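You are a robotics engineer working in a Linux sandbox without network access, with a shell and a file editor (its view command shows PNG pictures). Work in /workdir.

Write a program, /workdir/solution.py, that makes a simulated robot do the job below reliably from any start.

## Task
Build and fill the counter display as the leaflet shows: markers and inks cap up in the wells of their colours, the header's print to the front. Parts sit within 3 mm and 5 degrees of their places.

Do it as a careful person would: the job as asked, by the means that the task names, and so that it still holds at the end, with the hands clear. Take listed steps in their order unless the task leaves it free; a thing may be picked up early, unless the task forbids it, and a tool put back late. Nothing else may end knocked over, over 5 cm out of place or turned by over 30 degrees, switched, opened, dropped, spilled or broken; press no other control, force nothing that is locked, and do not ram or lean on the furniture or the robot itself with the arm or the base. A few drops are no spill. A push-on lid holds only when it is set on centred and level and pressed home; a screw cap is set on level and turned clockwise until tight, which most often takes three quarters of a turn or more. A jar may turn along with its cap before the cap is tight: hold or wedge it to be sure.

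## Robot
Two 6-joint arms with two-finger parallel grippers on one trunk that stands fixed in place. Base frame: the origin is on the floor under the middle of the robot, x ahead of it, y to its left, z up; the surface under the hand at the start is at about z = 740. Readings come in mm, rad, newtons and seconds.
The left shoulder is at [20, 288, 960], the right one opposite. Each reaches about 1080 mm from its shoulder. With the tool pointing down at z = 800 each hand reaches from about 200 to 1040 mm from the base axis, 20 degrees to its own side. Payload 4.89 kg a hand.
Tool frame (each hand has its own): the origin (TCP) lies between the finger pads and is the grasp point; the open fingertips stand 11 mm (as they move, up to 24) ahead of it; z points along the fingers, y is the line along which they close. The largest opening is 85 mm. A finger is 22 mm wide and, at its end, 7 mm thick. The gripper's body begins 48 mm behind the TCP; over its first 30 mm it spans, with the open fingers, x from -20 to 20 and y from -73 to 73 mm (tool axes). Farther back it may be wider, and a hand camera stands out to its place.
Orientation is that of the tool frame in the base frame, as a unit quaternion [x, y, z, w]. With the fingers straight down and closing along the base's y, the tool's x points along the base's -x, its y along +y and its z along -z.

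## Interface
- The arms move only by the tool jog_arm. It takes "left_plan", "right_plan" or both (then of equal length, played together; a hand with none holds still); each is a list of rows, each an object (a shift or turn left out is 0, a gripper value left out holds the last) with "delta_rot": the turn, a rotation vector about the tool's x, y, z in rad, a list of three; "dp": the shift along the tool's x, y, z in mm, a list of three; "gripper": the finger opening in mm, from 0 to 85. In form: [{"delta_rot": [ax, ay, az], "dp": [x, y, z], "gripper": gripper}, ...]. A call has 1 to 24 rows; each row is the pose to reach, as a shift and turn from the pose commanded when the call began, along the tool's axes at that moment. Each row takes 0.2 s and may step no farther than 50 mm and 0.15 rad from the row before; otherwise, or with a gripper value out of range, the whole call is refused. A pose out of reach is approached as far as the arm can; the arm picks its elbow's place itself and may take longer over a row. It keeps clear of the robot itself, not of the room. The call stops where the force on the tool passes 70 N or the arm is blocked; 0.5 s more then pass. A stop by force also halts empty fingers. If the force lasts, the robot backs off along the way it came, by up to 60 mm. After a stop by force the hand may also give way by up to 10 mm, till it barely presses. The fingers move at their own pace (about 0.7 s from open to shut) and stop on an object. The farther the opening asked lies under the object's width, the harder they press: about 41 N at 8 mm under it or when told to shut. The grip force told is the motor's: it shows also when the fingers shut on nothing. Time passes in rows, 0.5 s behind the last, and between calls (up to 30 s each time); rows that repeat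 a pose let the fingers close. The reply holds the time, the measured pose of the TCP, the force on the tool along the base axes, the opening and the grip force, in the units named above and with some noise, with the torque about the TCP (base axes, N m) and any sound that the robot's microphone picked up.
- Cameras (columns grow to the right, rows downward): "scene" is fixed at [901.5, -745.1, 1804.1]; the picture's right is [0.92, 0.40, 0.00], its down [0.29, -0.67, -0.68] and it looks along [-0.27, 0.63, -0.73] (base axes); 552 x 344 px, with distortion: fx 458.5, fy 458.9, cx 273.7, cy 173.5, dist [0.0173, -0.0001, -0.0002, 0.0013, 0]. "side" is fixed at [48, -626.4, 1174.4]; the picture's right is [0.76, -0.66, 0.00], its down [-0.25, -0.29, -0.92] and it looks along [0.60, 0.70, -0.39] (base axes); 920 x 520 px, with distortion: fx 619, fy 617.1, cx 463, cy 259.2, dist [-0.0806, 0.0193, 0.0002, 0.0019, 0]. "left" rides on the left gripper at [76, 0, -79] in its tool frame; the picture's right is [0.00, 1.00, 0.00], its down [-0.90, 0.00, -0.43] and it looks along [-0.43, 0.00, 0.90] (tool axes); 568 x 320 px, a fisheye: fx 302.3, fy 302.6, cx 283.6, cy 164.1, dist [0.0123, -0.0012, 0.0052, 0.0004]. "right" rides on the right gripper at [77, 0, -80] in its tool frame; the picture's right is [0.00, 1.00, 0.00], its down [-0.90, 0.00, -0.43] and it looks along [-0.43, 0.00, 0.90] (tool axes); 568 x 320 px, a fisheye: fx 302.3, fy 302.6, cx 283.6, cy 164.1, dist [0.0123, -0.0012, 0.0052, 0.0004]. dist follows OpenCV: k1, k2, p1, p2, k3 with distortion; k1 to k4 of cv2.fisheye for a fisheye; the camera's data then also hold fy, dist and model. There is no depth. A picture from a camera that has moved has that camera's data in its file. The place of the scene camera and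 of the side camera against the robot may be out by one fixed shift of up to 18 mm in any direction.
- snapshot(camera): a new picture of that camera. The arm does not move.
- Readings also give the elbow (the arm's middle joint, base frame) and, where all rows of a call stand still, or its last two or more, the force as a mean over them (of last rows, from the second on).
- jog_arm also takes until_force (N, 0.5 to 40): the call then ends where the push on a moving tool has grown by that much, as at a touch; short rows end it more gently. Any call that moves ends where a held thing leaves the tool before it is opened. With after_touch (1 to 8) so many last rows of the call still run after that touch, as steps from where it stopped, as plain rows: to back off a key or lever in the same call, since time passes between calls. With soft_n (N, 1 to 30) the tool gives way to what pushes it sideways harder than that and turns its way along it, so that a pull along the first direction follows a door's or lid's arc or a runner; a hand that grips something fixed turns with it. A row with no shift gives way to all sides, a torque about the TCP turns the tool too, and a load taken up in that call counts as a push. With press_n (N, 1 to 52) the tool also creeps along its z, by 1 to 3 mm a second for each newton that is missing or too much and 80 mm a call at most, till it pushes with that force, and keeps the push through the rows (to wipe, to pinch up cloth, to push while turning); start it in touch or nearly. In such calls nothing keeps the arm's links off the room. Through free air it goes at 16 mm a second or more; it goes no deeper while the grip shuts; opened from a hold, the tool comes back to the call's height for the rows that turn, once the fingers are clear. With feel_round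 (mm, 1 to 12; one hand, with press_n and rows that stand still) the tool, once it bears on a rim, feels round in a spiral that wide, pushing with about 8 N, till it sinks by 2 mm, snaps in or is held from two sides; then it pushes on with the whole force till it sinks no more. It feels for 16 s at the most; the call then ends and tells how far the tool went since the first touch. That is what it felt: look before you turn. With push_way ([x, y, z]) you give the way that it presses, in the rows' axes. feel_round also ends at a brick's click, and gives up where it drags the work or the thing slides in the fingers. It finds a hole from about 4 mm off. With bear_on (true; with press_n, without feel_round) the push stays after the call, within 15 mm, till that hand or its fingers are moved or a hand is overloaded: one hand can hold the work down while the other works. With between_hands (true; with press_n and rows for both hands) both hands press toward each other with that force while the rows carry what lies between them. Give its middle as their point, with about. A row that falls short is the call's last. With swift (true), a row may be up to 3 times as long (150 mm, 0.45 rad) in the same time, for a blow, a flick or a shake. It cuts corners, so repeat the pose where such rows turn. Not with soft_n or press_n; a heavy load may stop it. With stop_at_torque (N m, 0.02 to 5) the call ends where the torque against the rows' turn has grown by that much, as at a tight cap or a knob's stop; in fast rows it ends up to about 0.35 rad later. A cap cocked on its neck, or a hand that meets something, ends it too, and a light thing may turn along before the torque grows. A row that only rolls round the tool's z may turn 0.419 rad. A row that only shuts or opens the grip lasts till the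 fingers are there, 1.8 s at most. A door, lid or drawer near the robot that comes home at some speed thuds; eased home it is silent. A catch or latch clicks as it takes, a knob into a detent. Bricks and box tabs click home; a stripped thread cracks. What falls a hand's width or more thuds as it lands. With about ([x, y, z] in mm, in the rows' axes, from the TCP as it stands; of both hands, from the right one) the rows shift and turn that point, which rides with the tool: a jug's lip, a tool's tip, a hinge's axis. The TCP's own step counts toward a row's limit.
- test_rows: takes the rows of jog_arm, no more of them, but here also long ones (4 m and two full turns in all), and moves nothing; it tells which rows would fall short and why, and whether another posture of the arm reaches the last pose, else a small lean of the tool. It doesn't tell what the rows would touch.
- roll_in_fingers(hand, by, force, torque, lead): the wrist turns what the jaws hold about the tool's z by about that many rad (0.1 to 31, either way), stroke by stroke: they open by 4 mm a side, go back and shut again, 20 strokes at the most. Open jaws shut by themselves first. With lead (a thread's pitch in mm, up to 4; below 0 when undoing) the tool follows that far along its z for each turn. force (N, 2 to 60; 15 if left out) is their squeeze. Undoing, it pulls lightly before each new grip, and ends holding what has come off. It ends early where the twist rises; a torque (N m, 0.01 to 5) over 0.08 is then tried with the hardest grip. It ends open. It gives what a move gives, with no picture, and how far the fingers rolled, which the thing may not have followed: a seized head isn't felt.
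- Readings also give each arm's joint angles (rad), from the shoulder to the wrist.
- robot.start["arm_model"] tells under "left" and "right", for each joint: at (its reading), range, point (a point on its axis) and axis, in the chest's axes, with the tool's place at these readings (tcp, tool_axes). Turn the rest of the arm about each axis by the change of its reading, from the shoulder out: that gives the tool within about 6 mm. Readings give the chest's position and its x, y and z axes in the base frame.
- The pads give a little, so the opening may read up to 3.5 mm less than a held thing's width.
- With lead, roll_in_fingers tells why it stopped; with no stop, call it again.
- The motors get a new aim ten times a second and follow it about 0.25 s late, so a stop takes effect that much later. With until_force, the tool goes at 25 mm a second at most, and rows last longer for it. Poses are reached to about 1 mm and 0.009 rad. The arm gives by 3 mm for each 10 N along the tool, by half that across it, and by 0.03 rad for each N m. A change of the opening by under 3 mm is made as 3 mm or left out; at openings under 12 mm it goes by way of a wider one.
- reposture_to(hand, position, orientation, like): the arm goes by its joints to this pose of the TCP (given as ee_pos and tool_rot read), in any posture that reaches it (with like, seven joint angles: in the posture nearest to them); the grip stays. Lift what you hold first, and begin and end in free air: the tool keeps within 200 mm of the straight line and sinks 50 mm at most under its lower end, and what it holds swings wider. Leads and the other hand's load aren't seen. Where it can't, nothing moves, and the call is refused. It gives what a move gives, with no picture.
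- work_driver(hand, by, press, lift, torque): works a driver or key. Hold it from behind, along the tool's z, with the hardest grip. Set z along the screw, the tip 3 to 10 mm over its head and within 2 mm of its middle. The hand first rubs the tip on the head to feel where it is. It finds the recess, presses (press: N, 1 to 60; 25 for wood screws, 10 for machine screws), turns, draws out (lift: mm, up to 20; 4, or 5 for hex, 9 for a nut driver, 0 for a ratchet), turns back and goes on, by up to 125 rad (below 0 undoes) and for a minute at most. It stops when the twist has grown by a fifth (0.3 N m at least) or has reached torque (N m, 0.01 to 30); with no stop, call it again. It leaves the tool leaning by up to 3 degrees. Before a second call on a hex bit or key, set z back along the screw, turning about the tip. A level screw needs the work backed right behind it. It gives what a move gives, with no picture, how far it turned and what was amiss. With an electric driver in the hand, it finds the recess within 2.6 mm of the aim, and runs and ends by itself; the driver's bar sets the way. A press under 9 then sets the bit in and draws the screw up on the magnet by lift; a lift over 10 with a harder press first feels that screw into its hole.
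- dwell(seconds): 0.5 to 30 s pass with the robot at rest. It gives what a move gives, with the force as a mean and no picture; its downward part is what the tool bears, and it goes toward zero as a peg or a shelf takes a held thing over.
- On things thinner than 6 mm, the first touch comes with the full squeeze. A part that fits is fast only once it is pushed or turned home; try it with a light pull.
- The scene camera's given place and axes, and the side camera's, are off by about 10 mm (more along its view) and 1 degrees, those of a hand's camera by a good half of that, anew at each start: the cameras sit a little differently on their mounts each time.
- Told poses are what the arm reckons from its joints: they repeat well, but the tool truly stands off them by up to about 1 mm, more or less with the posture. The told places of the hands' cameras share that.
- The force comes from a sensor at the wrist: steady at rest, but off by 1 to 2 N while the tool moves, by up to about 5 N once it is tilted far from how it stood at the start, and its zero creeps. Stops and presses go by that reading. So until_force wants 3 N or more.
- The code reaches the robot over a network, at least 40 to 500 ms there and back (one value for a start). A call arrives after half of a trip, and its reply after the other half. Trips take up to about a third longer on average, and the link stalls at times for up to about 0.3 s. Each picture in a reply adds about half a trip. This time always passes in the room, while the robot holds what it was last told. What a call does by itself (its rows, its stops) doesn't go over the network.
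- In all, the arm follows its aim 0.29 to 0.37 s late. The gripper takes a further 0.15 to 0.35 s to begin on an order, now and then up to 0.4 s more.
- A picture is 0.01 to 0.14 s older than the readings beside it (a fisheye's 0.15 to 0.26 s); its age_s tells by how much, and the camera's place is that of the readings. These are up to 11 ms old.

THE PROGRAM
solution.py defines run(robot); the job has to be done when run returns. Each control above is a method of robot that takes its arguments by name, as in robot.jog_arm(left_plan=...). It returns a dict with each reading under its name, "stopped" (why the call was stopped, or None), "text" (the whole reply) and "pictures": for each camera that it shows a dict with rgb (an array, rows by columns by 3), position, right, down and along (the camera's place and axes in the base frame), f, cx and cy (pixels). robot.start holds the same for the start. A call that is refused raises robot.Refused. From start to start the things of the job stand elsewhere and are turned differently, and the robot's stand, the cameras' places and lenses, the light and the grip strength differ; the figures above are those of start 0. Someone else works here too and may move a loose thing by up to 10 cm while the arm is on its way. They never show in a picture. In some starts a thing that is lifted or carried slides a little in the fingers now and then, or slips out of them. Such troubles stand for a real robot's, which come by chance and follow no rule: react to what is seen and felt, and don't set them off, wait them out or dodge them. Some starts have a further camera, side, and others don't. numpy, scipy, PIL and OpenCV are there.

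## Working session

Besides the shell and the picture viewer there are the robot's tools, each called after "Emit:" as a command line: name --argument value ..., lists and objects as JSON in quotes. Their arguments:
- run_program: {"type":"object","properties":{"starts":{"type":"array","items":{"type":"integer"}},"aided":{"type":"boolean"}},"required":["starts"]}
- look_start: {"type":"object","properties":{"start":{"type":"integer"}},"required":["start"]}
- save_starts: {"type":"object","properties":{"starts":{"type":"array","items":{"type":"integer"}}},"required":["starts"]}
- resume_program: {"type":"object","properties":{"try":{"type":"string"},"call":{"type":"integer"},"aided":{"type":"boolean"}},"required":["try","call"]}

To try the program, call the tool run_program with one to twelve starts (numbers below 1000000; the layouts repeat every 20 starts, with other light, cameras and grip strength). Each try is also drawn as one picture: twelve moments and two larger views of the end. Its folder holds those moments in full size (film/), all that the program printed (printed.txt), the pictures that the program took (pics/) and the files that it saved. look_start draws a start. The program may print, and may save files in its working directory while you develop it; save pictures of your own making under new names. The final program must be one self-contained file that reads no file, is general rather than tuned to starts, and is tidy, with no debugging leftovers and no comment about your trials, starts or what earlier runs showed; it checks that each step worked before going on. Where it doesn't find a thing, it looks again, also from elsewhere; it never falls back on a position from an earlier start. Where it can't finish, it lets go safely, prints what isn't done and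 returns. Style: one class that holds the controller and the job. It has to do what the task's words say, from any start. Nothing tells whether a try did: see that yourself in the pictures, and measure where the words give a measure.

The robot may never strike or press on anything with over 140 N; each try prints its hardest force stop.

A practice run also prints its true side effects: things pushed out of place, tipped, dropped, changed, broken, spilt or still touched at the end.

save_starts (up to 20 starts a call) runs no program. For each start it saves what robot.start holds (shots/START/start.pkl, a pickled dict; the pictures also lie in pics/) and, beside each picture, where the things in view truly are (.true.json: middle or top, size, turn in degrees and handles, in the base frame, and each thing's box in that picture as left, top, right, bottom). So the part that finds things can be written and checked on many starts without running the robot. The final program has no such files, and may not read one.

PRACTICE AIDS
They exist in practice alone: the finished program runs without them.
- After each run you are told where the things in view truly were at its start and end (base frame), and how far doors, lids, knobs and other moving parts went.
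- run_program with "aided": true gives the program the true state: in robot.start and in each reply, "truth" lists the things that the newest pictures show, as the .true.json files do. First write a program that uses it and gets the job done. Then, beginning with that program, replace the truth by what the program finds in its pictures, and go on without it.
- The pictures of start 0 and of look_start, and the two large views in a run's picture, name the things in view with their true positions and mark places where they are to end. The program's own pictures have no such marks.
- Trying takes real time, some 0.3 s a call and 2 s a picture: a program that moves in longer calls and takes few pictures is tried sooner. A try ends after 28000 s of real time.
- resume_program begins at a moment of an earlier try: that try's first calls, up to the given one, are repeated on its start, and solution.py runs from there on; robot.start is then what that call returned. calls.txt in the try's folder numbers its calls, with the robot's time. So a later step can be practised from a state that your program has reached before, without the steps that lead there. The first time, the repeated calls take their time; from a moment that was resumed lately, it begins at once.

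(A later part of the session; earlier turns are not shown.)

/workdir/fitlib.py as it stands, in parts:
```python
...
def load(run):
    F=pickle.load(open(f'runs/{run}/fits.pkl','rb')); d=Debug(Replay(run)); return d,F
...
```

```bash
cd /workdir && cat src/d_job.py
```

```text
    # ------------------------------------------------------------ knowing where things are

    def set_base(self, pose):
        for part in self.parts:
            if part.placed:
                part.pose = pose @ inverse(self.base.pose) @ part.pose
        self.base.pose = pose

    def fit_base(self, view, start, sigma):
        """The base's pose in a view, fitted with the parts in it as they stand at start."""
        known = self.base.pose
        self.set_base(start)
        found = self.fit(self.base, [view], start, sigma, reaches=(9, 6, 4, 2.5, 2))
        self.set_base(start if known is None else known)
        return found

    def find_base(self, hand):
        """Finds the base anywhere on the table. Returns the view and the pose fitted in it."""
        self.park(OTHER[hand])
        bridge = self.parts[2]
        for y, yaw in product((0, 150, -150), (0, -40, 40)):
            view = self.look(hand, (480, y, TABLE_Z), yaw * SIDE[hand], 18, 440)
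            if view is None:
                continue
            starts = self.base_guesses(view)
            if bridge.placed:
                stance = frame((0, 0, TABLE_Z + BRIDGE_SEAT))
                starts += [pose @ frame(yaw=spin) @ inverse(bridge.goal)
                           for pose, spin in product(self.guesses(bridge, [view], stance)[:8], bridge.spins)]
            found = max((self.fit_base(view, start, spread((10, 10, 15), (1, 1, 4))) for start in starts),
                        key=lambda fit: fit.merit)
            if found.share > 0.72 and found.count > 80:
                self.set_base(frame((*found.pose[:2, 3], TABLE_Z), yaw_of(found.pose)))
                return view, found.pose
        raise RuntimeError("the base is not to be seen")

    def calibrate(self, hand):
        """Measures how a hand's camera sits, from views of the base all round."""
        for _ in range(3):
            sightings = [self.find_base(hand)]
            for yaw, pitch, away in ((0, 15, 340), (-70, -5, 350), (-130, 15, 330), (-30, -15, 400), (60, 20, 330)):
                self.mount[hand], pose, _ = self.solve_mount(sightings)
                view = self.look(hand, apply(pose, BASE_TOP * UP), yaw * SIDE[hand], pitch, away)
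                if view is not None:
                    found = self.fit_base(view, pose, spread((10, 10, 15), (1, 1, 4)))
                    if found.share > 0.7:
                        sightings.append((view, found.pose))
            self.mount[hand], pose, worst = self.solve_mount(sightings)
            if len(sightings) > 4 and worst < 0.9:
                return self.set_base(pose)
            self.mount[hand] = np.eye(4)
        raise RuntimeError(f"the {hand} camera's views of the base don't agree")

    def find_leaflet(self, hand):
        """Finds the leaflet's stand behind the base, so that the hands keep off it."""
        spot = self.base.pose[:3, 3] + (230, 0, 40)
        views = [view for yaw in (-25, 25) if (view := self.look(hand, spot, yaw, -10, 560))]
        if views:
            self.leaflet = self.leaflet_block(views)

    def track_base(self, view):
        """Follows the base in a view; False if it isn't about where it was."""
        level = frame((*self.base.pose[:2, 3], TABLE_Z), yaw_of(self.base.pose))
        found = self.fit_base(view, level, spread((4, 4, 0.7), (0.1, 0.1, 2)))
        if found.share < 0.62 or found.count < 40:
            return False
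        self.set_base(found.pose)
        return True

    def find(self, part, anywhere=False):
        """Looks for a part round where it was last seen, or its like, and then all over the table."""
        if len(self.wide_views) > 1 and not anywhere and self.search(part, self.wide_views, False):
            return
        like = [other.seen for other in self.parts if other.kind == part.kind and other.seen is not None]
        first = part.seen if part.seen is not None else np.mean(like or [(540, 300 * SIDE[part.hand], 0)], axis=0)
        others = sorted(product((380, 620), (-400, -130, 130, 400)), key=lambda p: np.linalg.norm(first[:2] - p))
        for x, y in [first[:2]] + others:
            hand = self.hand_for(part, y)
            self.park(OTHER[hand])
            self.wide_views = []
            for yaw, pitch in ((0, -5), (-45, 10), (35, 10), (-90, 15)):
                view = self.look(hand, (x, y, TABLE_Z + 50), yaw * SIDE[hand], pitch, 400)
                if view is None:
                    continue
                self.wide_views = self.wide_views[-2:] + [view]
                if len(self.wide_views) < 2:
                    continue
                if anywhere and self.confirm(part, self.wide_views):
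                    return
                if self.search(part, self.wide_views, anywhere or len(self.wide_views) > 2):
                    return
        raise RuntimeError(f"the {part.name} is not to be seen")

    def follow(self, part, view):
        """Brings a loose part's pose up to date from a near view."""
        found = self.best_fit(part, [view], [part.pose], spread((4, 4, 0.5), (0.7, 0.7, 3)))
        if found is None:
            part.pose = None
            raise RuntimeError("it is not where it was")
        part.pose, part.seen = found.pose, found.pose[:3, 3]

    def measure_grip(self, views):
        """Fits how the held part sits in the fingers. Returns how far it has slid."""
        part, tool = self.load.part, self.tool(self.load.hand)
        before, sigma = tool @ self.load.in_hand, spread((1.5, 0.8, 3), (0.4, 2, 0.5))
        found = self.best_fit(part, views, [raised(before, -slide) for slide in (0, 4)], sigma, tool)
        if found is None or found.share < 0.7:
            starts = [raised(tool @ frame(pitch=swing) @ self.load.in_hand, -slide)
                      for slide, swing in product(range(0, 44, 4), (0, -6, 6))]
            found = self.best_fit(part, views, starts, sigma, tool)
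        if found is None:
            return 0.0
        self.load.in_hand, part.pose = inverse(tool) @ found.pose, found.pose
        return before[2, 3] - found.pose[2, 3]

    def confirm(self, part, views):
        """Whether the views show a part seated in its place; if so, it counts as placed."""
        if not self.track_base(views[-1]):
            return False
        part.hidden, goal = 0, self.base.pose @ part.goal
        found = self.best_fit(part, views, [goal], spread((0.6, 0.6, 3), (1.5, 1.5, 0.7)))
        if found is None:
            return False
        off = inverse(goal) @ found.pose
        if np.linalg.norm(off[:3, 3]) < 2.5 and angle(off[:3, 2], UP) < 4:
            part.pose, part.placed = found.pose, True
        return part.placed

    # ------------------------------------------------------------ choosing grips

    @staticmethod
    def hand_for(part, y):
        return part.hand if y * SIDE[part.hand] > -130 else OTHER[part.hand]

    def best_pose(self, hand, part, poses):
        """Of tool poses, the one in reach with the most room and the least turn of the wrist."""
        body, obstacles, ranked = skin(hand_model(part.opening)), self.obstacles(hand, part), []
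        for pose in poses:
            turn = abs(self.coordinates(hand, pose)[3] - self.middle_yaw(hand, pose))
            if turn < 170:
                points = apply(pose, body)
                gap = self.clearance(np.vstack([points, points + 30 * UP]), obstacles, 10)
                if gap > 0:
                    ranked.append(Record(pose=pose, cost=10 - gap + (turn / 80) ** 2))
        ranked.sort(key=lambda option: option.cost)
        return next((option for option in ranked if self.reachable(hand, option.pose)), None)

    def best_seat(self, hand, part, in_hand):
        """The best tool pose that puts a held part in its place."""
        goal = self.base.pose @ part.goal
        return self.best_pose(hand, part, [goal @ frame(yaw=spin) @ inverse(in_hand) for spin in part.spins])

    @staticmethod
    def grasps(part, yaw, pitch):
        """Tool poses on a part, high enough to keep the fingers off what it lies on."""
        upright = part.pose[2, 2] > 0.9
        pose = part.pose if upright else spun(part, part.pose, np.cross(UP, part.pose[:3, 2]))
        fingers = np.vstack([piece.corners for piece in hand_model(part.width)[4:]])
        floor = max(TABLE_Z, apply(pose, part.skin)[:, 2].min() - (20 if upright else 0))
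        for spin in part.spins:
            tool = pose @ frame(yaw=spin) @ frame((0, 0, part.grip[0]), yaw, pitch) @ DOWN
            if angle(tool[:3, 2], -UP) < 48 and abs(tool[2, 1]) < 0.2:
                yield raised(tool, max(0, floor + 1.5 - apply(tool, fingers)[:, 2].min()))

    def choose_grasp(self, hand, part):
        """The tool pose from which a part can best be both taken and put in its place."""
        _, yaws, favoured = part.grip
        upright = part.pose[2, 2] > 0.9
        pitches = [favoured + d for d in (0, -10, 10, 20, -20, 40)] if upright else [-45, 45, -60, 60, -75, 75]
        options = []
        for order, pitch in enumerate(pitches):
            for yaw in yaws:
                grasp = self.best_pose(hand, part, self.grasps(part, yaw, pitch))
                seat = grasp and self.best_seat(hand, part, self.in_hand(part, grasp.pose))
                if seat:
                    options.append(Record(pose=grasp.pose, cost=grasp.cost + seat.cost + order))
            if any(option.cost < 12 + order for option in options):
                break
        if not options:
            part.pose = None
            raise RuntimeError("there is no room to take it")
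        return min(options, key=lambda option: option.cost).pose

    @staticmethod
    def in_hand(part, tool):
        return inverse(tool) @ spun(part, part.pose, tool[:3, 1])

    # ------------------------------------------------------------ taking and placing

    def take(self, hand, part):
        """Grips a part, looking again on the way down, and lifts it."""
        grip = inverse(part.pose) @ self.choose_grasp(hand, part)
        self.set_fingers(hand, part.opening)
        self.travel(hand, raised(part.pose @ grip, 110))
        for rise in (48, 0):
            self.follow(part, self.snapshot(hand))
            target = raised(part.pose @ grip, rise)
            self.line_up(hand, target)
            if self.move(hand, target, step=5, touch=7) and self.tool(hand)[2, 3] > target[2, 3] + 3:
                part.pose = None
                raise RuntimeError("the fingers met something")
        self.follow(part, self.snapshot(hand))
        if np.linalg.norm((part.pose @ grip - self.tool(hand))[:2, 3]) > 4:
            raise RuntimeError("it has moved")
        self.wide_views = []
        self.set_fingers(hand, max(0, part.width - 9))
        if not max(1, part.width - 5) < self.opening(hand) < part.width + 4:
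            part.pose = None
            raise RuntimeError("the fingers did not close on it")
        tool = self.tool(hand)
        in_hand = self.in_hand(part, tool)
        self.load = Record(hand=hand, part=part, in_hand=in_hand, origin=tool @ in_hand, hidden=part.hidden,
                           opening=self.opening(hand))
        part.hidden = 0
        self.move(hand, raised(tool, 40), step=8)
        if self.measure_grip([self.snapshot(hand)]) > 9:
            raise RuntimeError("it has slid in the fingers")

    def release(self):
        """Opens the fingers and draws the hand up."""
        load, self.load = self.load, None
        self.set_fingers(load.hand, load.part.opening)
        self.move(load.hand, raised(self.tool(load.hand), 55), step=12)

    def put_back(self):
        """Sets the held part down where it was taken from."""
        load = self.load
        target = load.origin @ inverse(load.in_hand)
        if np.linalg.norm((target - self.tool(load.hand))[:2, 3]) > 12:
            self.travel(load.hand, raised(target, 60))
        self.line_up(load.hand, target, load.in_hand[:3, 3])
        self.move(load.hand, raised(target, -3), step=4, touch=8)
        load.part.hidden = load.hidden
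        self.release()

    def post_watcher(self, hand, part):
        """Sets the other hand's camera where it sees the face of a part that a hand holds edge-on."""
        watcher, goal = OTHER[hand], self.base.pose @ part.goal
        yaws = [-SIDE[watcher] * yaw for yaw in (50, 70, 90, 110, 130)]
        facing = {yaw: np.sin(np.radians(yaw - yaw_of(goal))) for yaw in yaws}
        for yaw, pitch in product(sorted(yaws, key=lambda yaw: -abs(facing[yaw] + 0.1)), (-28, -15)):
            if self.look(watcher, apply(goal, 70 * UP), yaw, pitch, 450) is not None:
                return [watcher]
        return []

    def views_of_base(self, hand, watchers):
        """Pictures by a hand and its watchers, lined up on the base; None if the base has moved off."""
        views = [self.snapshot(hand)]
        if not self.track_base(views[0]):
            return None
        for watcher in watchers:
            view = self.snapshot(watcher)
            found = self.fit_base(view, self.base.pose, spread((2, 2, 1), (0.1, 0.1, 0.5)))
            if found.share > 0.6:
                view.pose = self.base.pose @ inverse(found.pose) @ view.pose
            views.insert(0, view)
        return views

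    def insert(self, hand, part, spin, watchers):
        """Lowers the held part into its place, feeling for the opening. False if the base has moved off."""
        def seat():
            return self.base.pose @ part.goal @ spin @ inverse(self.load.in_hand)

        def height():
            return self.tool(hand)[2, 3] - seat()[2, 3]

        def sight():
            views = self.views_of_base(hand, watchers)
            if views:
                self.measure_grip(views)
            return views is not None

        if not sight():
            return False
        self.line_up(hand, seat(), self.load.in_hand[:3, 3])
        self.move(hand, raised(seat(), part.depth + 5), step=5, touch=8)
        for x, y in ((0, 0), (0, 0), (1.3, 0), (-1.3, 0), (0, 1.3), (0, -1.3), (2.2, 0), (-2.2, 0)):
            if not sight():
                return False
            if height() < part.depth + 2:
                self.move(hand, raised(self.tool(hand), part.depth + 5 - height()), step=8)
            target = seat() @ frame((x, y, 0))
            self.line_up(hand, target, self.load.in_hand[:3, 3])
            self.move(hand, raised(target, -5), step=2.5, touch=9)
            if 2.5 < height() and not sight():
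                return False
            if height() < 2.5:
                return True
            self.move(hand, raised(self.tool(hand), max(3, part.depth + 5 - height())), step=8)
        raise RuntimeError("it does not go in")

    def place(self, hand, part):
        """Carries the held part over its place, seats it, lets go and checks it."""
        for _ in range(3):
            seat = self.best_seat(hand, part, self.load.in_hand)
            if seat is None:
                raise RuntimeError("there is no room to put it in")
            goal = self.base.pose @ part.goal
            spin = inverse(goal) @ seat.pose @ self.load.in_hand
            tops = [apply(other.pose, other.skin)[:, 2].max() for other in self.parts if other.placed]
            self.travel(hand, raised(seat.pose, max(tops, default=TABLE_Z + BASE_TOP) + 35 - goal[2, 3]))
            watchers = self.post_watcher(hand, part) if part.kind == "header" else []
            if self.insert(hand, part, spin, watchers):
                break
            self.move(hand, raised(self.tool(hand), 80), step=10)
            self.find_base(OTHER[hand])
            self.park(OTHER[hand])
        else:
            raise RuntimeError("the base does not stay put")
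        self.release()
        if not self.confirm(part, self.views_of_base(hand, watchers) or [self.snapshot(hand)]):
            part.seen, part.pose = part.pose[:3, 3], None
            raise RuntimeError("it does not show in its place")

    # ------------------------------------------------------------ the job

    def clear_hands(self):
        """After a mishap: sets down what is held, opens the fingers a little and draws the hands up."""
        if self.load:
            self.put_back()
        for hand in SIDE:
            if self.tool(hand)[2, 3] < SAFE_Z - 5:
                self.set_fingers(hand, min(85, self.opening(hand) + 16))
                self.move(hand, at_height(self.tool(hand), SAFE_Z), step=15)

    def install(self, part):
        """Brings one part to its place, looking for it anew after whatever goes wrong."""
        for attempt in range(6):
            try:
                if attempt:
                    self.clear_hands()
                if part.pose is None:
                    self.find(part, anywhere=attempt > 0)
                if not part.placed:
                    hand = self.hand_for(part, part.pose[1, 3])
                    self.park(OTHER[hand])
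                    self.take(hand, part)
                    self.place(hand, part)
                return
            except (RuntimeError, self.robot.Refused) as trouble:
                print(f"{part.name}: {trouble}")
        raise RuntimeError(f"the {part.name} could not be put in")

    def build(self):
        try:
            for hand in ("right", "left"):
                self.calibrate(hand)
                if self.leaflet is None:
                    self.find_leaflet(hand)
                self.wide_views = []
                for part in self.parts:
                    if part.hand == hand:
                        self.find(part)
            for part in self.parts:
                self.install(part)
        except (RuntimeError, self.robot.Refused) as trouble:
            print(f"Stopped: {trouble}")
        for step in (self.clear_hands, lambda: self.park("right"), lambda: self.park("left")):
            try:
                step()
            except (RuntimeError, self.robot.Refused) as trouble:
                print(f"While clearing the hands: {trouble}")
        missing = [part.name for part in self.parts if not part.placed]
        print(f"Not done: {', '.join(missing)}" if missing else "The display is built and filled.")


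def run(robot):
    DisplayBuilder(robot).build()
```

```bash
cd /workdir && cat src/e_debug.py mk.sh fitlib.py snapfit.py rep.py pm.py; ls; ls runs
```

```text
# ================================================================ development only
import pickle, time, traceback


class Recorder:
    def __init__(s, robot):
        s.r = robot; s.Refused = robot.Refused; s.start = robot.start; s.log = [('start', {}, s.pack(robot.start))]; s.truth = []
    def pack(s, r):
        r = {k: v for k, v in r.items() if k != 'text' or 'time_s' not in r}
        r['pictures'] = {k: dict(p, rgb=cv2.imencode('.png', p['rgb'])[1]) for k, p in r.get('pictures', {}).items() if k in SIDE}
        return r
    def __getattr__(s, name):
        def call(**kw):
            r = getattr(s.r, name)(**kw)
            if 'truth' in r: s.truth = r['truth']
            s.log.append((name, kw, s.pack(r))); return r
        return call


class Debug(DisplayBuilder):
    lines = []
    def say(s, *a):
        s.lines.append(f"[{len(s.robot.log)} {s.state['time_s']:.0f}s] " + ' '.join(str(x) for x in a))
    def true_of(s, part, pose):
        key = dict(cheek='cheek', bridge='bridge', header='header', marker=part.colour + ' refill marker', ink=part.colour + ' ink refill')[part.kind]
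        c = apply(pose, (part.skin.min(0) + part.skin.max(0)) / 2)
        T = [t for t in s.robot.truth if key in t['name']]
        if not T: return ''
        t = min(T, key=lambda t: np.linalg.norm(c - t['centre']))
        return f"err {(c - t['centre']).round(1)} tilt {angle(pose[:3, 2], UP):.1f}/{t['tilt']}"
    def best_fit(s, body, views, starts, sigma, axes=None):
        r = super().best_fit(body, views, starts, sigma, axes)
        import sys
        who = sys._getframe(1).f_code.co_name
        if r is None and who != 'search':
            q = s.fit(body, views, starts[0], sigma, axes); s.say('  ', who, body.name, 'NONE', round(q.share, 2), q.count, s.has_colour(body, views, q.pose), s.true_of(body, starts[0]))
        elif r is not None: s.say('  ', who, body.name, len(starts), round(r.share, 2), r.count, s.true_of(body, r.pose))
        return r
    def fit_base(s, view, start, sigma):
        r = super().fit_base(view, start, sigma)
        s.say('   base', view.hand, round(r.share, 2), r.count, r.pose[:3, 3].round(1), round(yaw_of(r.pose), 1)); return r
    def move(s, hand, target, step=45, touch=None):
        r = super().move(hand, target, step, touch)
        if touch and (r or step < 3): s.say('  touch' if r else '  notouch', (s.tool(hand) - target)[:3, 3].round(1), s.state[hand + '_contact_force'], s.state['stopped'] if r and 'as was asked' not in s.state['stopped'] else '')
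        if touch and step < 3: s.tries += 1
        return r
    def measure_grip(s, views):
        r = super().measure_grip(views)
        s.say('   slide', round(r, 1), untwist(s.load.in_hand)[:3].round(1))
        if abs(r) > 2: s.notes.append(f'slid{r:.0f}')
        return r
    def choose_grasp(s, hand, part):
        t = time.process_time(); r = super().choose_grasp(hand, part); s.say('  grasp', s.coordinates(hand, r).round(), round(time.process_time() - t, 1)); return r
    def install(s, part):
        s.say('INSTALL', part.name); s.tries = 0; s.notes = []
        super().install(part)
        off = inverse(s.base.pose @ part.goal) @ part.pose
        s.say('DONE', part.name, s.tries, off[:3, 3].round(1), off[:2, 2].round(3) * 57)
        if s.tries > 1 or s.notes: print(part.name, 'tries', s.tries, *s.notes)
        if part.kind == 'header': print('header lean', round(off[1, 2] * 57.3, 2))
    def clear_hands(s):
        import sys
        s.say('CLEAR'); super().clear_hands()


def run(robot):
    np.set_printoptions(suppress=True)
    r = Recorder(robot); d = Debug(r)
    try: d.build()
    finally:
        pickle.dump(r.log, open('log.pkl', 'wb')); open('trace.txt', 'w').write('\n'.join(d.lines) + '\n')
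#!/bin/sh
cd /workdir
cat src/a_head.py src/b_vision.py src/c_motion.py src/d_job.py > final.py
cat final.py src/e_debug.py > dev.py
if [ "$1" = final ]; then cp final.py solution.py; else cp dev.py solution.py; fi
python -m pyflakes final.py 2>/dev/null; python -c "import dev"
from rep import *
def load(run):
    F=pickle.load(open(f'runs/{run}/fits.pkl','rb')); d=Debug(Replay(run)); return d,F
def setup(d,f):
    d.tint=f['tint']; d.mount=f['mount']; d.base.pose=f['base']
    for p,q in zip(d.parts,f['poses']): p.pose=q
    p=[p for p in d.parts if p.name==f['name']][0]; p.hidden=f['hidden']; L=d.robot.L; V=[]
    for h,P in zip(f['hands'],f['poses_v']):
        v=view_at(d,max(i for i in range(f['n']) if L[i][0]=='snapshot' and L[i][1]['camera']==h)); v.pose=P; V.append(v)
    d.robot.truth=f['truth']; return p,V
def show(run,ns,cols=4,sc=2,crop=(164,0,404,250),which='result'):
    d,F=load(run); ims=[]
    for n in ns:
        f=[f for f in F if f['n']==n][0]; p,V=setup(d,f); pose=f[which] if f[which] is not None else f['start']
        im=draw(d,V[-1],[(p,pose)],sc,crop); cv2.putText(im,f"{n} {f['who']}",(5,im.shape[0]-8),0,0.6,(0,255,255),2); ims.append(im)
    while len(ims)%cols: ims.append(ims[0]*0)
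    cv2.imwrite('m.png',np.vstack([np.hstack(ims[i:i+cols]) for i in range(0,len(ims),cols)]))
if __name__=='__main__': show(sys.argv[1],list(map(int,sys.argv[2:])))
"""Replays a try with the code it ran and stores every near fit (view, scene, start) for offline tuning."""
import sys,pickle,copy,importlib.util,cv2,numpy as np
run=sys.argv[1]
spec=importlib.util.spec_from_file_location('dev',f'runs/{run}/solution.py'); m=importlib.util.module_from_spec(spec); sys.modules['dev']=m; spec.loader.exec_module(m)
import rep
out=[]
orig=m.Debug.best_fit
def best_fit(s,body,views,starts,sigma,axes=None):
    who=sys._getframe(1).f_code.co_name
    r=m.DisplayBuilder.best_fit(s,body,views,starts,sigma,axes)
    if who!='search' and len(starts)<3:
        out.append(dict(who=who,n=len(s.robot.log),name=body.name,hidden=body.hidden,start=starts[0],result=r and r.pose,axes=axes,base=s.base.pose,poses=[p.pose for p in s.parts],tint=s.tint,mount=s.mount,truth=s.robot.truth,poses_v=[v.pose for v in views],hands=[v.hand for v in views],in_hand=s.load and s.load.in_hand))
    return r
m.Debug.best_fit=best_fit
d=rep.replay(run); pickle.dump(out,open(f'runs/{run}/fits.pkl','wb')); print(len(out))
"""Replays a recorded try through the present code: rep.py RUN [stop-call]; returns the builder."""
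import sys,pickle,cv2,numpy as np
import dev
from dev import *
np.set_printoptions(suppress=True,linewidth=170,precision=2)
class End(BaseException): pass
def unpack(r):
    r=dict(r); r['pictures']={k:dict(p,rgb=cv2.imdecode(p['rgb'],1)) for k,p in r['pictures'].items()}; return r
class Replay:
    class Refused(Exception): pass
    def __init__(s,run,stop=10**9):
        s.L=pickle.load(open(f'runs/{run}/log.pkl','rb')); s.start=unpack(s.L[0][2]); s.log=[0]; s.truth=[]; s.stop=stop
    def __getattr__(s,name):
        def call(**kw):
            i=len(s.log)
            if i>=min(s.stop,len(s.L)) or s.L[i][0]!=name: print('replay ends at',i,name); raise End
            s.log.append(0); r=unpack(s.L[i][2]); s.truth=r.get('truth',s.truth); return r
        return call
def replay(run,stop=10**9):
    d=Debug(Replay(run,stop)); d.lines=[]
    try: d.build()
    except End: pass
    return d
def view_at(d,i):
    L=d.robot.L; j=max(k for k in range(i) if 'time_s' in L[k][2] and 'left_ee_pos' in L[k][2]); d.state=L[j][2]; d.robot.log=[0]*i; d.robot.stop=10**9
    return d.snapshot(L[i][1]['camera'])
def draw(s,v,items,sc=2,crop=None):
    im=cv2.resize((v.rgb*255).astype(np.uint8),None,fx=sc,fy=sc,interpolation=cv2.INTER_CUBIC)
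    for b,pose in items:
        P,T,O,C=s.contour(b,pose,v)
        if not len(P): continue
        R=pose[:3,:3].T
        n,e,f=s.match_edges(v,apply(pose,P),T@R,O@R,C,2); q=s.project(v,apply(pose,P))
        for a,ok in zip(q,f&(abs(((q-e)*n).sum(1))<.9)): cv2.circle(im,tuple(np.round((a+.5)*sc-.5).astype(int)),1,(0,255,0) if ok else (255,0,255),-1)
    im=im[::-1,::-1,::-1]
    if crop: im=im[crop[1]*sc:crop[3]*sc,crop[0]*sc:crop[2]*sc]
    return im.copy()
if __name__=='__main__':
    d=replay(sys.argv[1],*map(int,sys.argv[2:])); print('\n'.join(l for l in d.lines if 'base' not in l))
    if d.leaflet: print('leaflet',(d.leaflet[1]@frame((0,96,0)))[:2,3],yaw_of(d.leaflet[1]))
"""pm.py RUN cols scale idx...: the snapshots at or just before these trace numbers."""
import sys,pickle,cv2,numpy as np
L=pickle.load(open(f'runs/{sys.argv[1]}/log.pkl','rb')); cols=int(sys.argv[2]); sc=float(sys.argv[3]); ims=[]
S=[i for i,e in enumerate(L) if e[0]=='snapshot']; sel=[]
for a in sys.argv[4:]:
    if '-' in a: lo,hi=map(int,a.split('-')); sel+=[i for i in S if lo-1<=i<hi]
    else: sel.append(max(i for i in S if i<int(a)))
for i in sel:
    (h,p),=L[i][2]['pictures'].items(); im=cv2.imdecode(p['rgb'],1)[::-1,::-1,::-1]
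    im=cv2.resize(im,(int(568*sc),int(320*sc)),interpolation=cv2.INTER_CUBIC if sc>1 else cv2.INTER_AREA)
    cv2.putText(im,f"{i+1} {h}",(5,im.shape[0]-8),0,0.5,(0,255,255),1); ims.append(im)
while len(ims)%cols: ims.append(ims[0]*0)
cv2.imwrite('m.png',np.vstack([np.hstack(ims[i:i+cols]) for i in range(0,len(ims),cols)]))
aided1.py
cal.py
d1.txt
d2.txt
dev.py
dry.py
explore_base.py
final.py
fitlib.py
he2_b.npy
he2_rb.npy
he_b.npy
he_rb.npy
hsv.py
lm.py
m.png
m2.png
meas.py
mk.sh
mont.py
off.py
ov.py
pics
pm.py
rep.py
runs
sh_h.txt
sh_i.txt
sh_k.txt
sh_m.txt
shape.py
shots
snapfit.py
solution.py
src
start0
summ.py
t1.py
tf.py
tl.py
vis.py
002_start0
003_start0
004_start0
005_start0
006_start0
007_start1
007_start17
007_start2
007_start3
007_start4
007_start9
008_start4
009_start16
009_start17
009_start5
009_start9
010_start17
010_start9
```

```bash
cd /workdir && sed -n 48,125p src/b_vision.py; python fitlib.py 010_start9 121 125 241 208 362; python - <<'E'
import pickle
F=pickle.load(open('/workdir/runs/010_start9/fits.pkl','rb'))
print([(f['n'],f['who'][:3],f['name']) for f in F])
E
```

```text
            outside = piece.planes[:, :3] @ start + piece.planes[:, 3] - grown
            rate = rays[near] @ piece.planes[:, :3].T + 1e-12
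            reach = -outside / rate
            first = np.where(rate < 0, reach, 0).max(1)
            last = np.where(rate > 0, reach, np.inf).min(1)
            hit[near] = np.where((first < last) & (last > 0), first, np.inf)
        return hit

    def scenery(self, but):
        """The solids, with their poses, of all known things but one."""
        return [(piece, body.pose) for body in [self.base] + self.parts
                if body is not but and body.pose is not None for piece in body.solids]

    # ------------------------------------------------------------ fitting to edges

    @staticmethod
    def loops(body, eye):
        """The silhouettes of a body's solids and the outlines of the marks that face the eye."""
        for index, piece in enumerate(body.solids):
            rays = piece.corners - eye
            ahead = unit(unit(rays).mean(0))
            across = unit(np.cross(ahead, np.eye(3)[np.argmin(abs(ahead))]))
            flat = np.c_[rays @ across, rays @ np.cross(ahead, across)] / np.maximum(rays @ ahead, 1.0)[:, None]
            order = cv2.convexHull(flat.astype(np.float32), returnPoints=False)[:, 0]
            yield piece.corners[order], piece.colour, 1, index
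        for patch in body.marks:
            if patch.facing @ unit(eye - patch.corners.mean(0)) > 0.25:
                yield patch.corners, patch.colour, -1 if patch.hole else 1, -1

    def contour(self, body, pose, view):
        """Points on a body's edges that a view can show, in the body's frame.

        Each has a tangent, a direction out of its colour and that colour's name.
        """
        eye = apply(inverse(pose), view.pose[:3, 3])
        found = []
        for corners, colour, sign, owner in self.loops(body, eye):
            closed = np.vstack([corners, corners[:1]])
            sides = np.diff(closed, axis=0)
            seen = np.linalg.norm(np.diff(unit(closed - eye), axis=0), axis=1) * view.focal[0]
            ends = np.r_[0, np.cumsum(seen)]
            steps = np.arange(1.2, ends[-1], 2.5)
            side = np.searchsorted(ends, steps) - 1
            spots = closed[side] + sides[side] * ((steps - ends[side]) / seen[side])[:, None]
            normal = unit(np.cross(sides[side], spots - eye))
            normal *= sign * np.sign(((spots - corners.mean(0)) * normal).sum(1))[:, None]
            found.append((spots, unit(sides[side]), normal, np.full(len(spots), colour), np.full(len(spots), owner)))
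        points, tangents, outward, colours, owners = map(np.concatenate, zip(*found))

        world, eye = apply(pose, points), view.pose[:3, 3]
        keep = self.in_picture(view, self.project(view, world), 4) & (world[:, 2] > body.hidden)
        depth = np.linalg.norm(world - eye, axis=1)
        pixel_out = outward * (depth / view.focal[0])[:, None]
        beside, within = apply(pose, points + 2 * pixel_out), apply(pose, points - 0.7 * pixel_out)
        for piece, place in view.fingers + view.other_hand:
            keep &= self.entry(piece, place, eye, world, 1.5) > 1 - 1.5 / depth
        behind, backdrop = np.full(len(points), np.inf), np.full(len(points), "", object)
        for index, (piece, place) in enumerate([(s, pose) for s in body.solids] + self.scenery(body)):
            if index < len(body.solids):
                keep &= np.isin(owners, (-1, index)) | (self.entry(piece, place, eye, within) > 1 - 7.5 / depth)
            else:
                keep &= self.entry(piece, place, eye, world, 1.0) > 1 - 5 / depth
            hit = np.where(owners != index, self.entry(piece, place, eye, beside), np.inf)
            backdrop[hit < behind] = piece.colour
            behind = np.minimum(behind, hit)
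        keep &= (owners < 0) | (backdrop != colours)
        return points[keep], tangents[keep], outward[keep], colours[keep]

    def match_edges(self, view, points, tangents, outward, colours, reach):
        """For each contour point: the image's normal, the edge found along it, and whether one was."""
        pixels = self.project(view, points)
        along = unit(self.project(view, points + 0.2 * tangents) - pixels)
        normals = np.c_[along[:, 1], -along[:, 0]]
        normals *= np.sign(((self.project(view, points + outward) - pixels) * normals).sum(1))[:, None]
        steps = np.arange(-reach - 1, reach + 1.1, 0.5)
        line = pixels[:, None] + steps[None, :, None] * normals[:, None]
        light = sum(self.sample(view.light, line + k * along[:, None]) for k in (-1, 0, 1)) / 3
        weights = np.array([CONTRAST[c] for c in colours], np.float32)[:, None]
[(72, 'fol', 'first cheek'), (77, 'fol', 'first cheek'), (80, 'fol', 'first cheek'), (84, 'mea', 'first cheek'), (88, 'mea', 'first cheek'), (92, 'mea', 'first cheek'), (98, 'con', 'first cheek'), (103, 'fol', 'second cheek'), (110, 'fol', 'second cheek'), (113, 'fol', 'second cheek'), (117, 'mea', 'second cheek'), (121, 'mea', 'second cheek'), (125, 'mea', 'second cheek'), (139, 'mea', 'second cheek'), (145, 'mea', 'second cheek'), (151, 'con', 'second cheek'), (157, 'fol', 'bridge'), (160, 'fol', 'bridge'), (162, 'fol', 'bridge'), (166, 'mea', 'bridge'), (170, 'mea', 'bridge'), (173, 'mea', 'bridge'), (180, 'con', 'bridge'), (188, 'fol', 'black marker'), (191, 'fol', 'black marker'), (197, 'fol', 'black marker'), (201, 'mea', 'black marker'), (205, 'mea', 'black marker'), (208, 'mea', 'black marker'), (216, 'con', 'black marker'), (221, 'fol', 'blue marker'), (225, 'fol', 'blue marker'), (230, 'fol',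 'blue marker'), (234, 'mea', 'blue marker'), (238, 'mea', 'blue marker'), (241, 'mea', 'blue marker'), (248, 'con', 'blue marker'), (253, 'fol', 'green marker'), (256, 'fol', 'green marker'), (259, 'fol', 'green marker'), (263, 'mea', 'green marker'), (267, 'mea', 'green marker'), (271, 'mea', 'green marker'), (281, 'con', 'green marker'), (286, 'fol', 'orange marker'), (291, 'fol', 'orange marker'), (294, 'fol', 'orange marker'), (298, 'mea', 'orange marker'), (302, 'mea', 'orange marker'), (305, 'mea', 'orange marker'), (315, 'con', 'orange marker'), (320, 'fol', 'red marker'), (324, 'fol', 'red marker'), (327, 'fol', 'red marker'), (331, 'mea', 'red marker'), (335, 'mea', 'red marker'), (338, 'mea', 'red marker'), (348, 'con', 'red marker'), (353, 'fol', 'purple marker'), (359, 'fol', 'purple marker'), (362, 'fol', 'purple marker'), (375, 'con', 'purple marker'), (381, 'fol', 'purple marker'), (385, 'fol', 'purple marker'), (387, 'fol', 'purple marker'), (400, 'con', 'purple marker'), (406, 'fol', 'purple marker'), (410, 'fol', 'purple marker'), (416, 'fol', 'purple marker'), (420, 'mea', 'purple marker'), (424, 'mea', 'purple marker'), (428, 'mea', 'purple marker'), (437, 'con', 'purple marker'), (444, 'fol', 'black ink'), (448, 'fol', 'black ink'), (452, 'fol', 'black ink'), (456, 'mea', 'black ink'), (464, 'mea', 'black ink'), (469, 'mea', 'black ink'), (477, 'con', 'black ink'), (482, 'fol', 'blue ink'), (485, 'fol', 'blue ink'), (487, 'fol', 'blue ink'), (491, 'mea', 'blue ink'), (496, 'mea', 'blue ink'), (501, 'mea', 'blue ink'), (510, 'con', 'blue ink'), (516, 'fol', 'red ink'), (519, 'fol', 'red ink'), (525, 'fol', 'red ink'), (529, 'mea', 'red ink'), (534, 'mea', 'red ink'), (538, 'mea', 'red ink'), (546, 'con', 'red ink'), (557, 'fol', 'header'), (561, 'fol',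 'header'), (567, 'fol', 'header'), (571, 'mea', 'header'), (609, 'con', 'header'), (617, 'fol', 'header'), (622, 'fol', 'header'), (627, 'fol', 'header'), (631, 'mea', 'header'), (671, 'con', 'header'), (679, 'fol', 'header'), (683, 'fol', 'header'), (685, 'fol', 'header'), (689, 'mea', 'header')]
```

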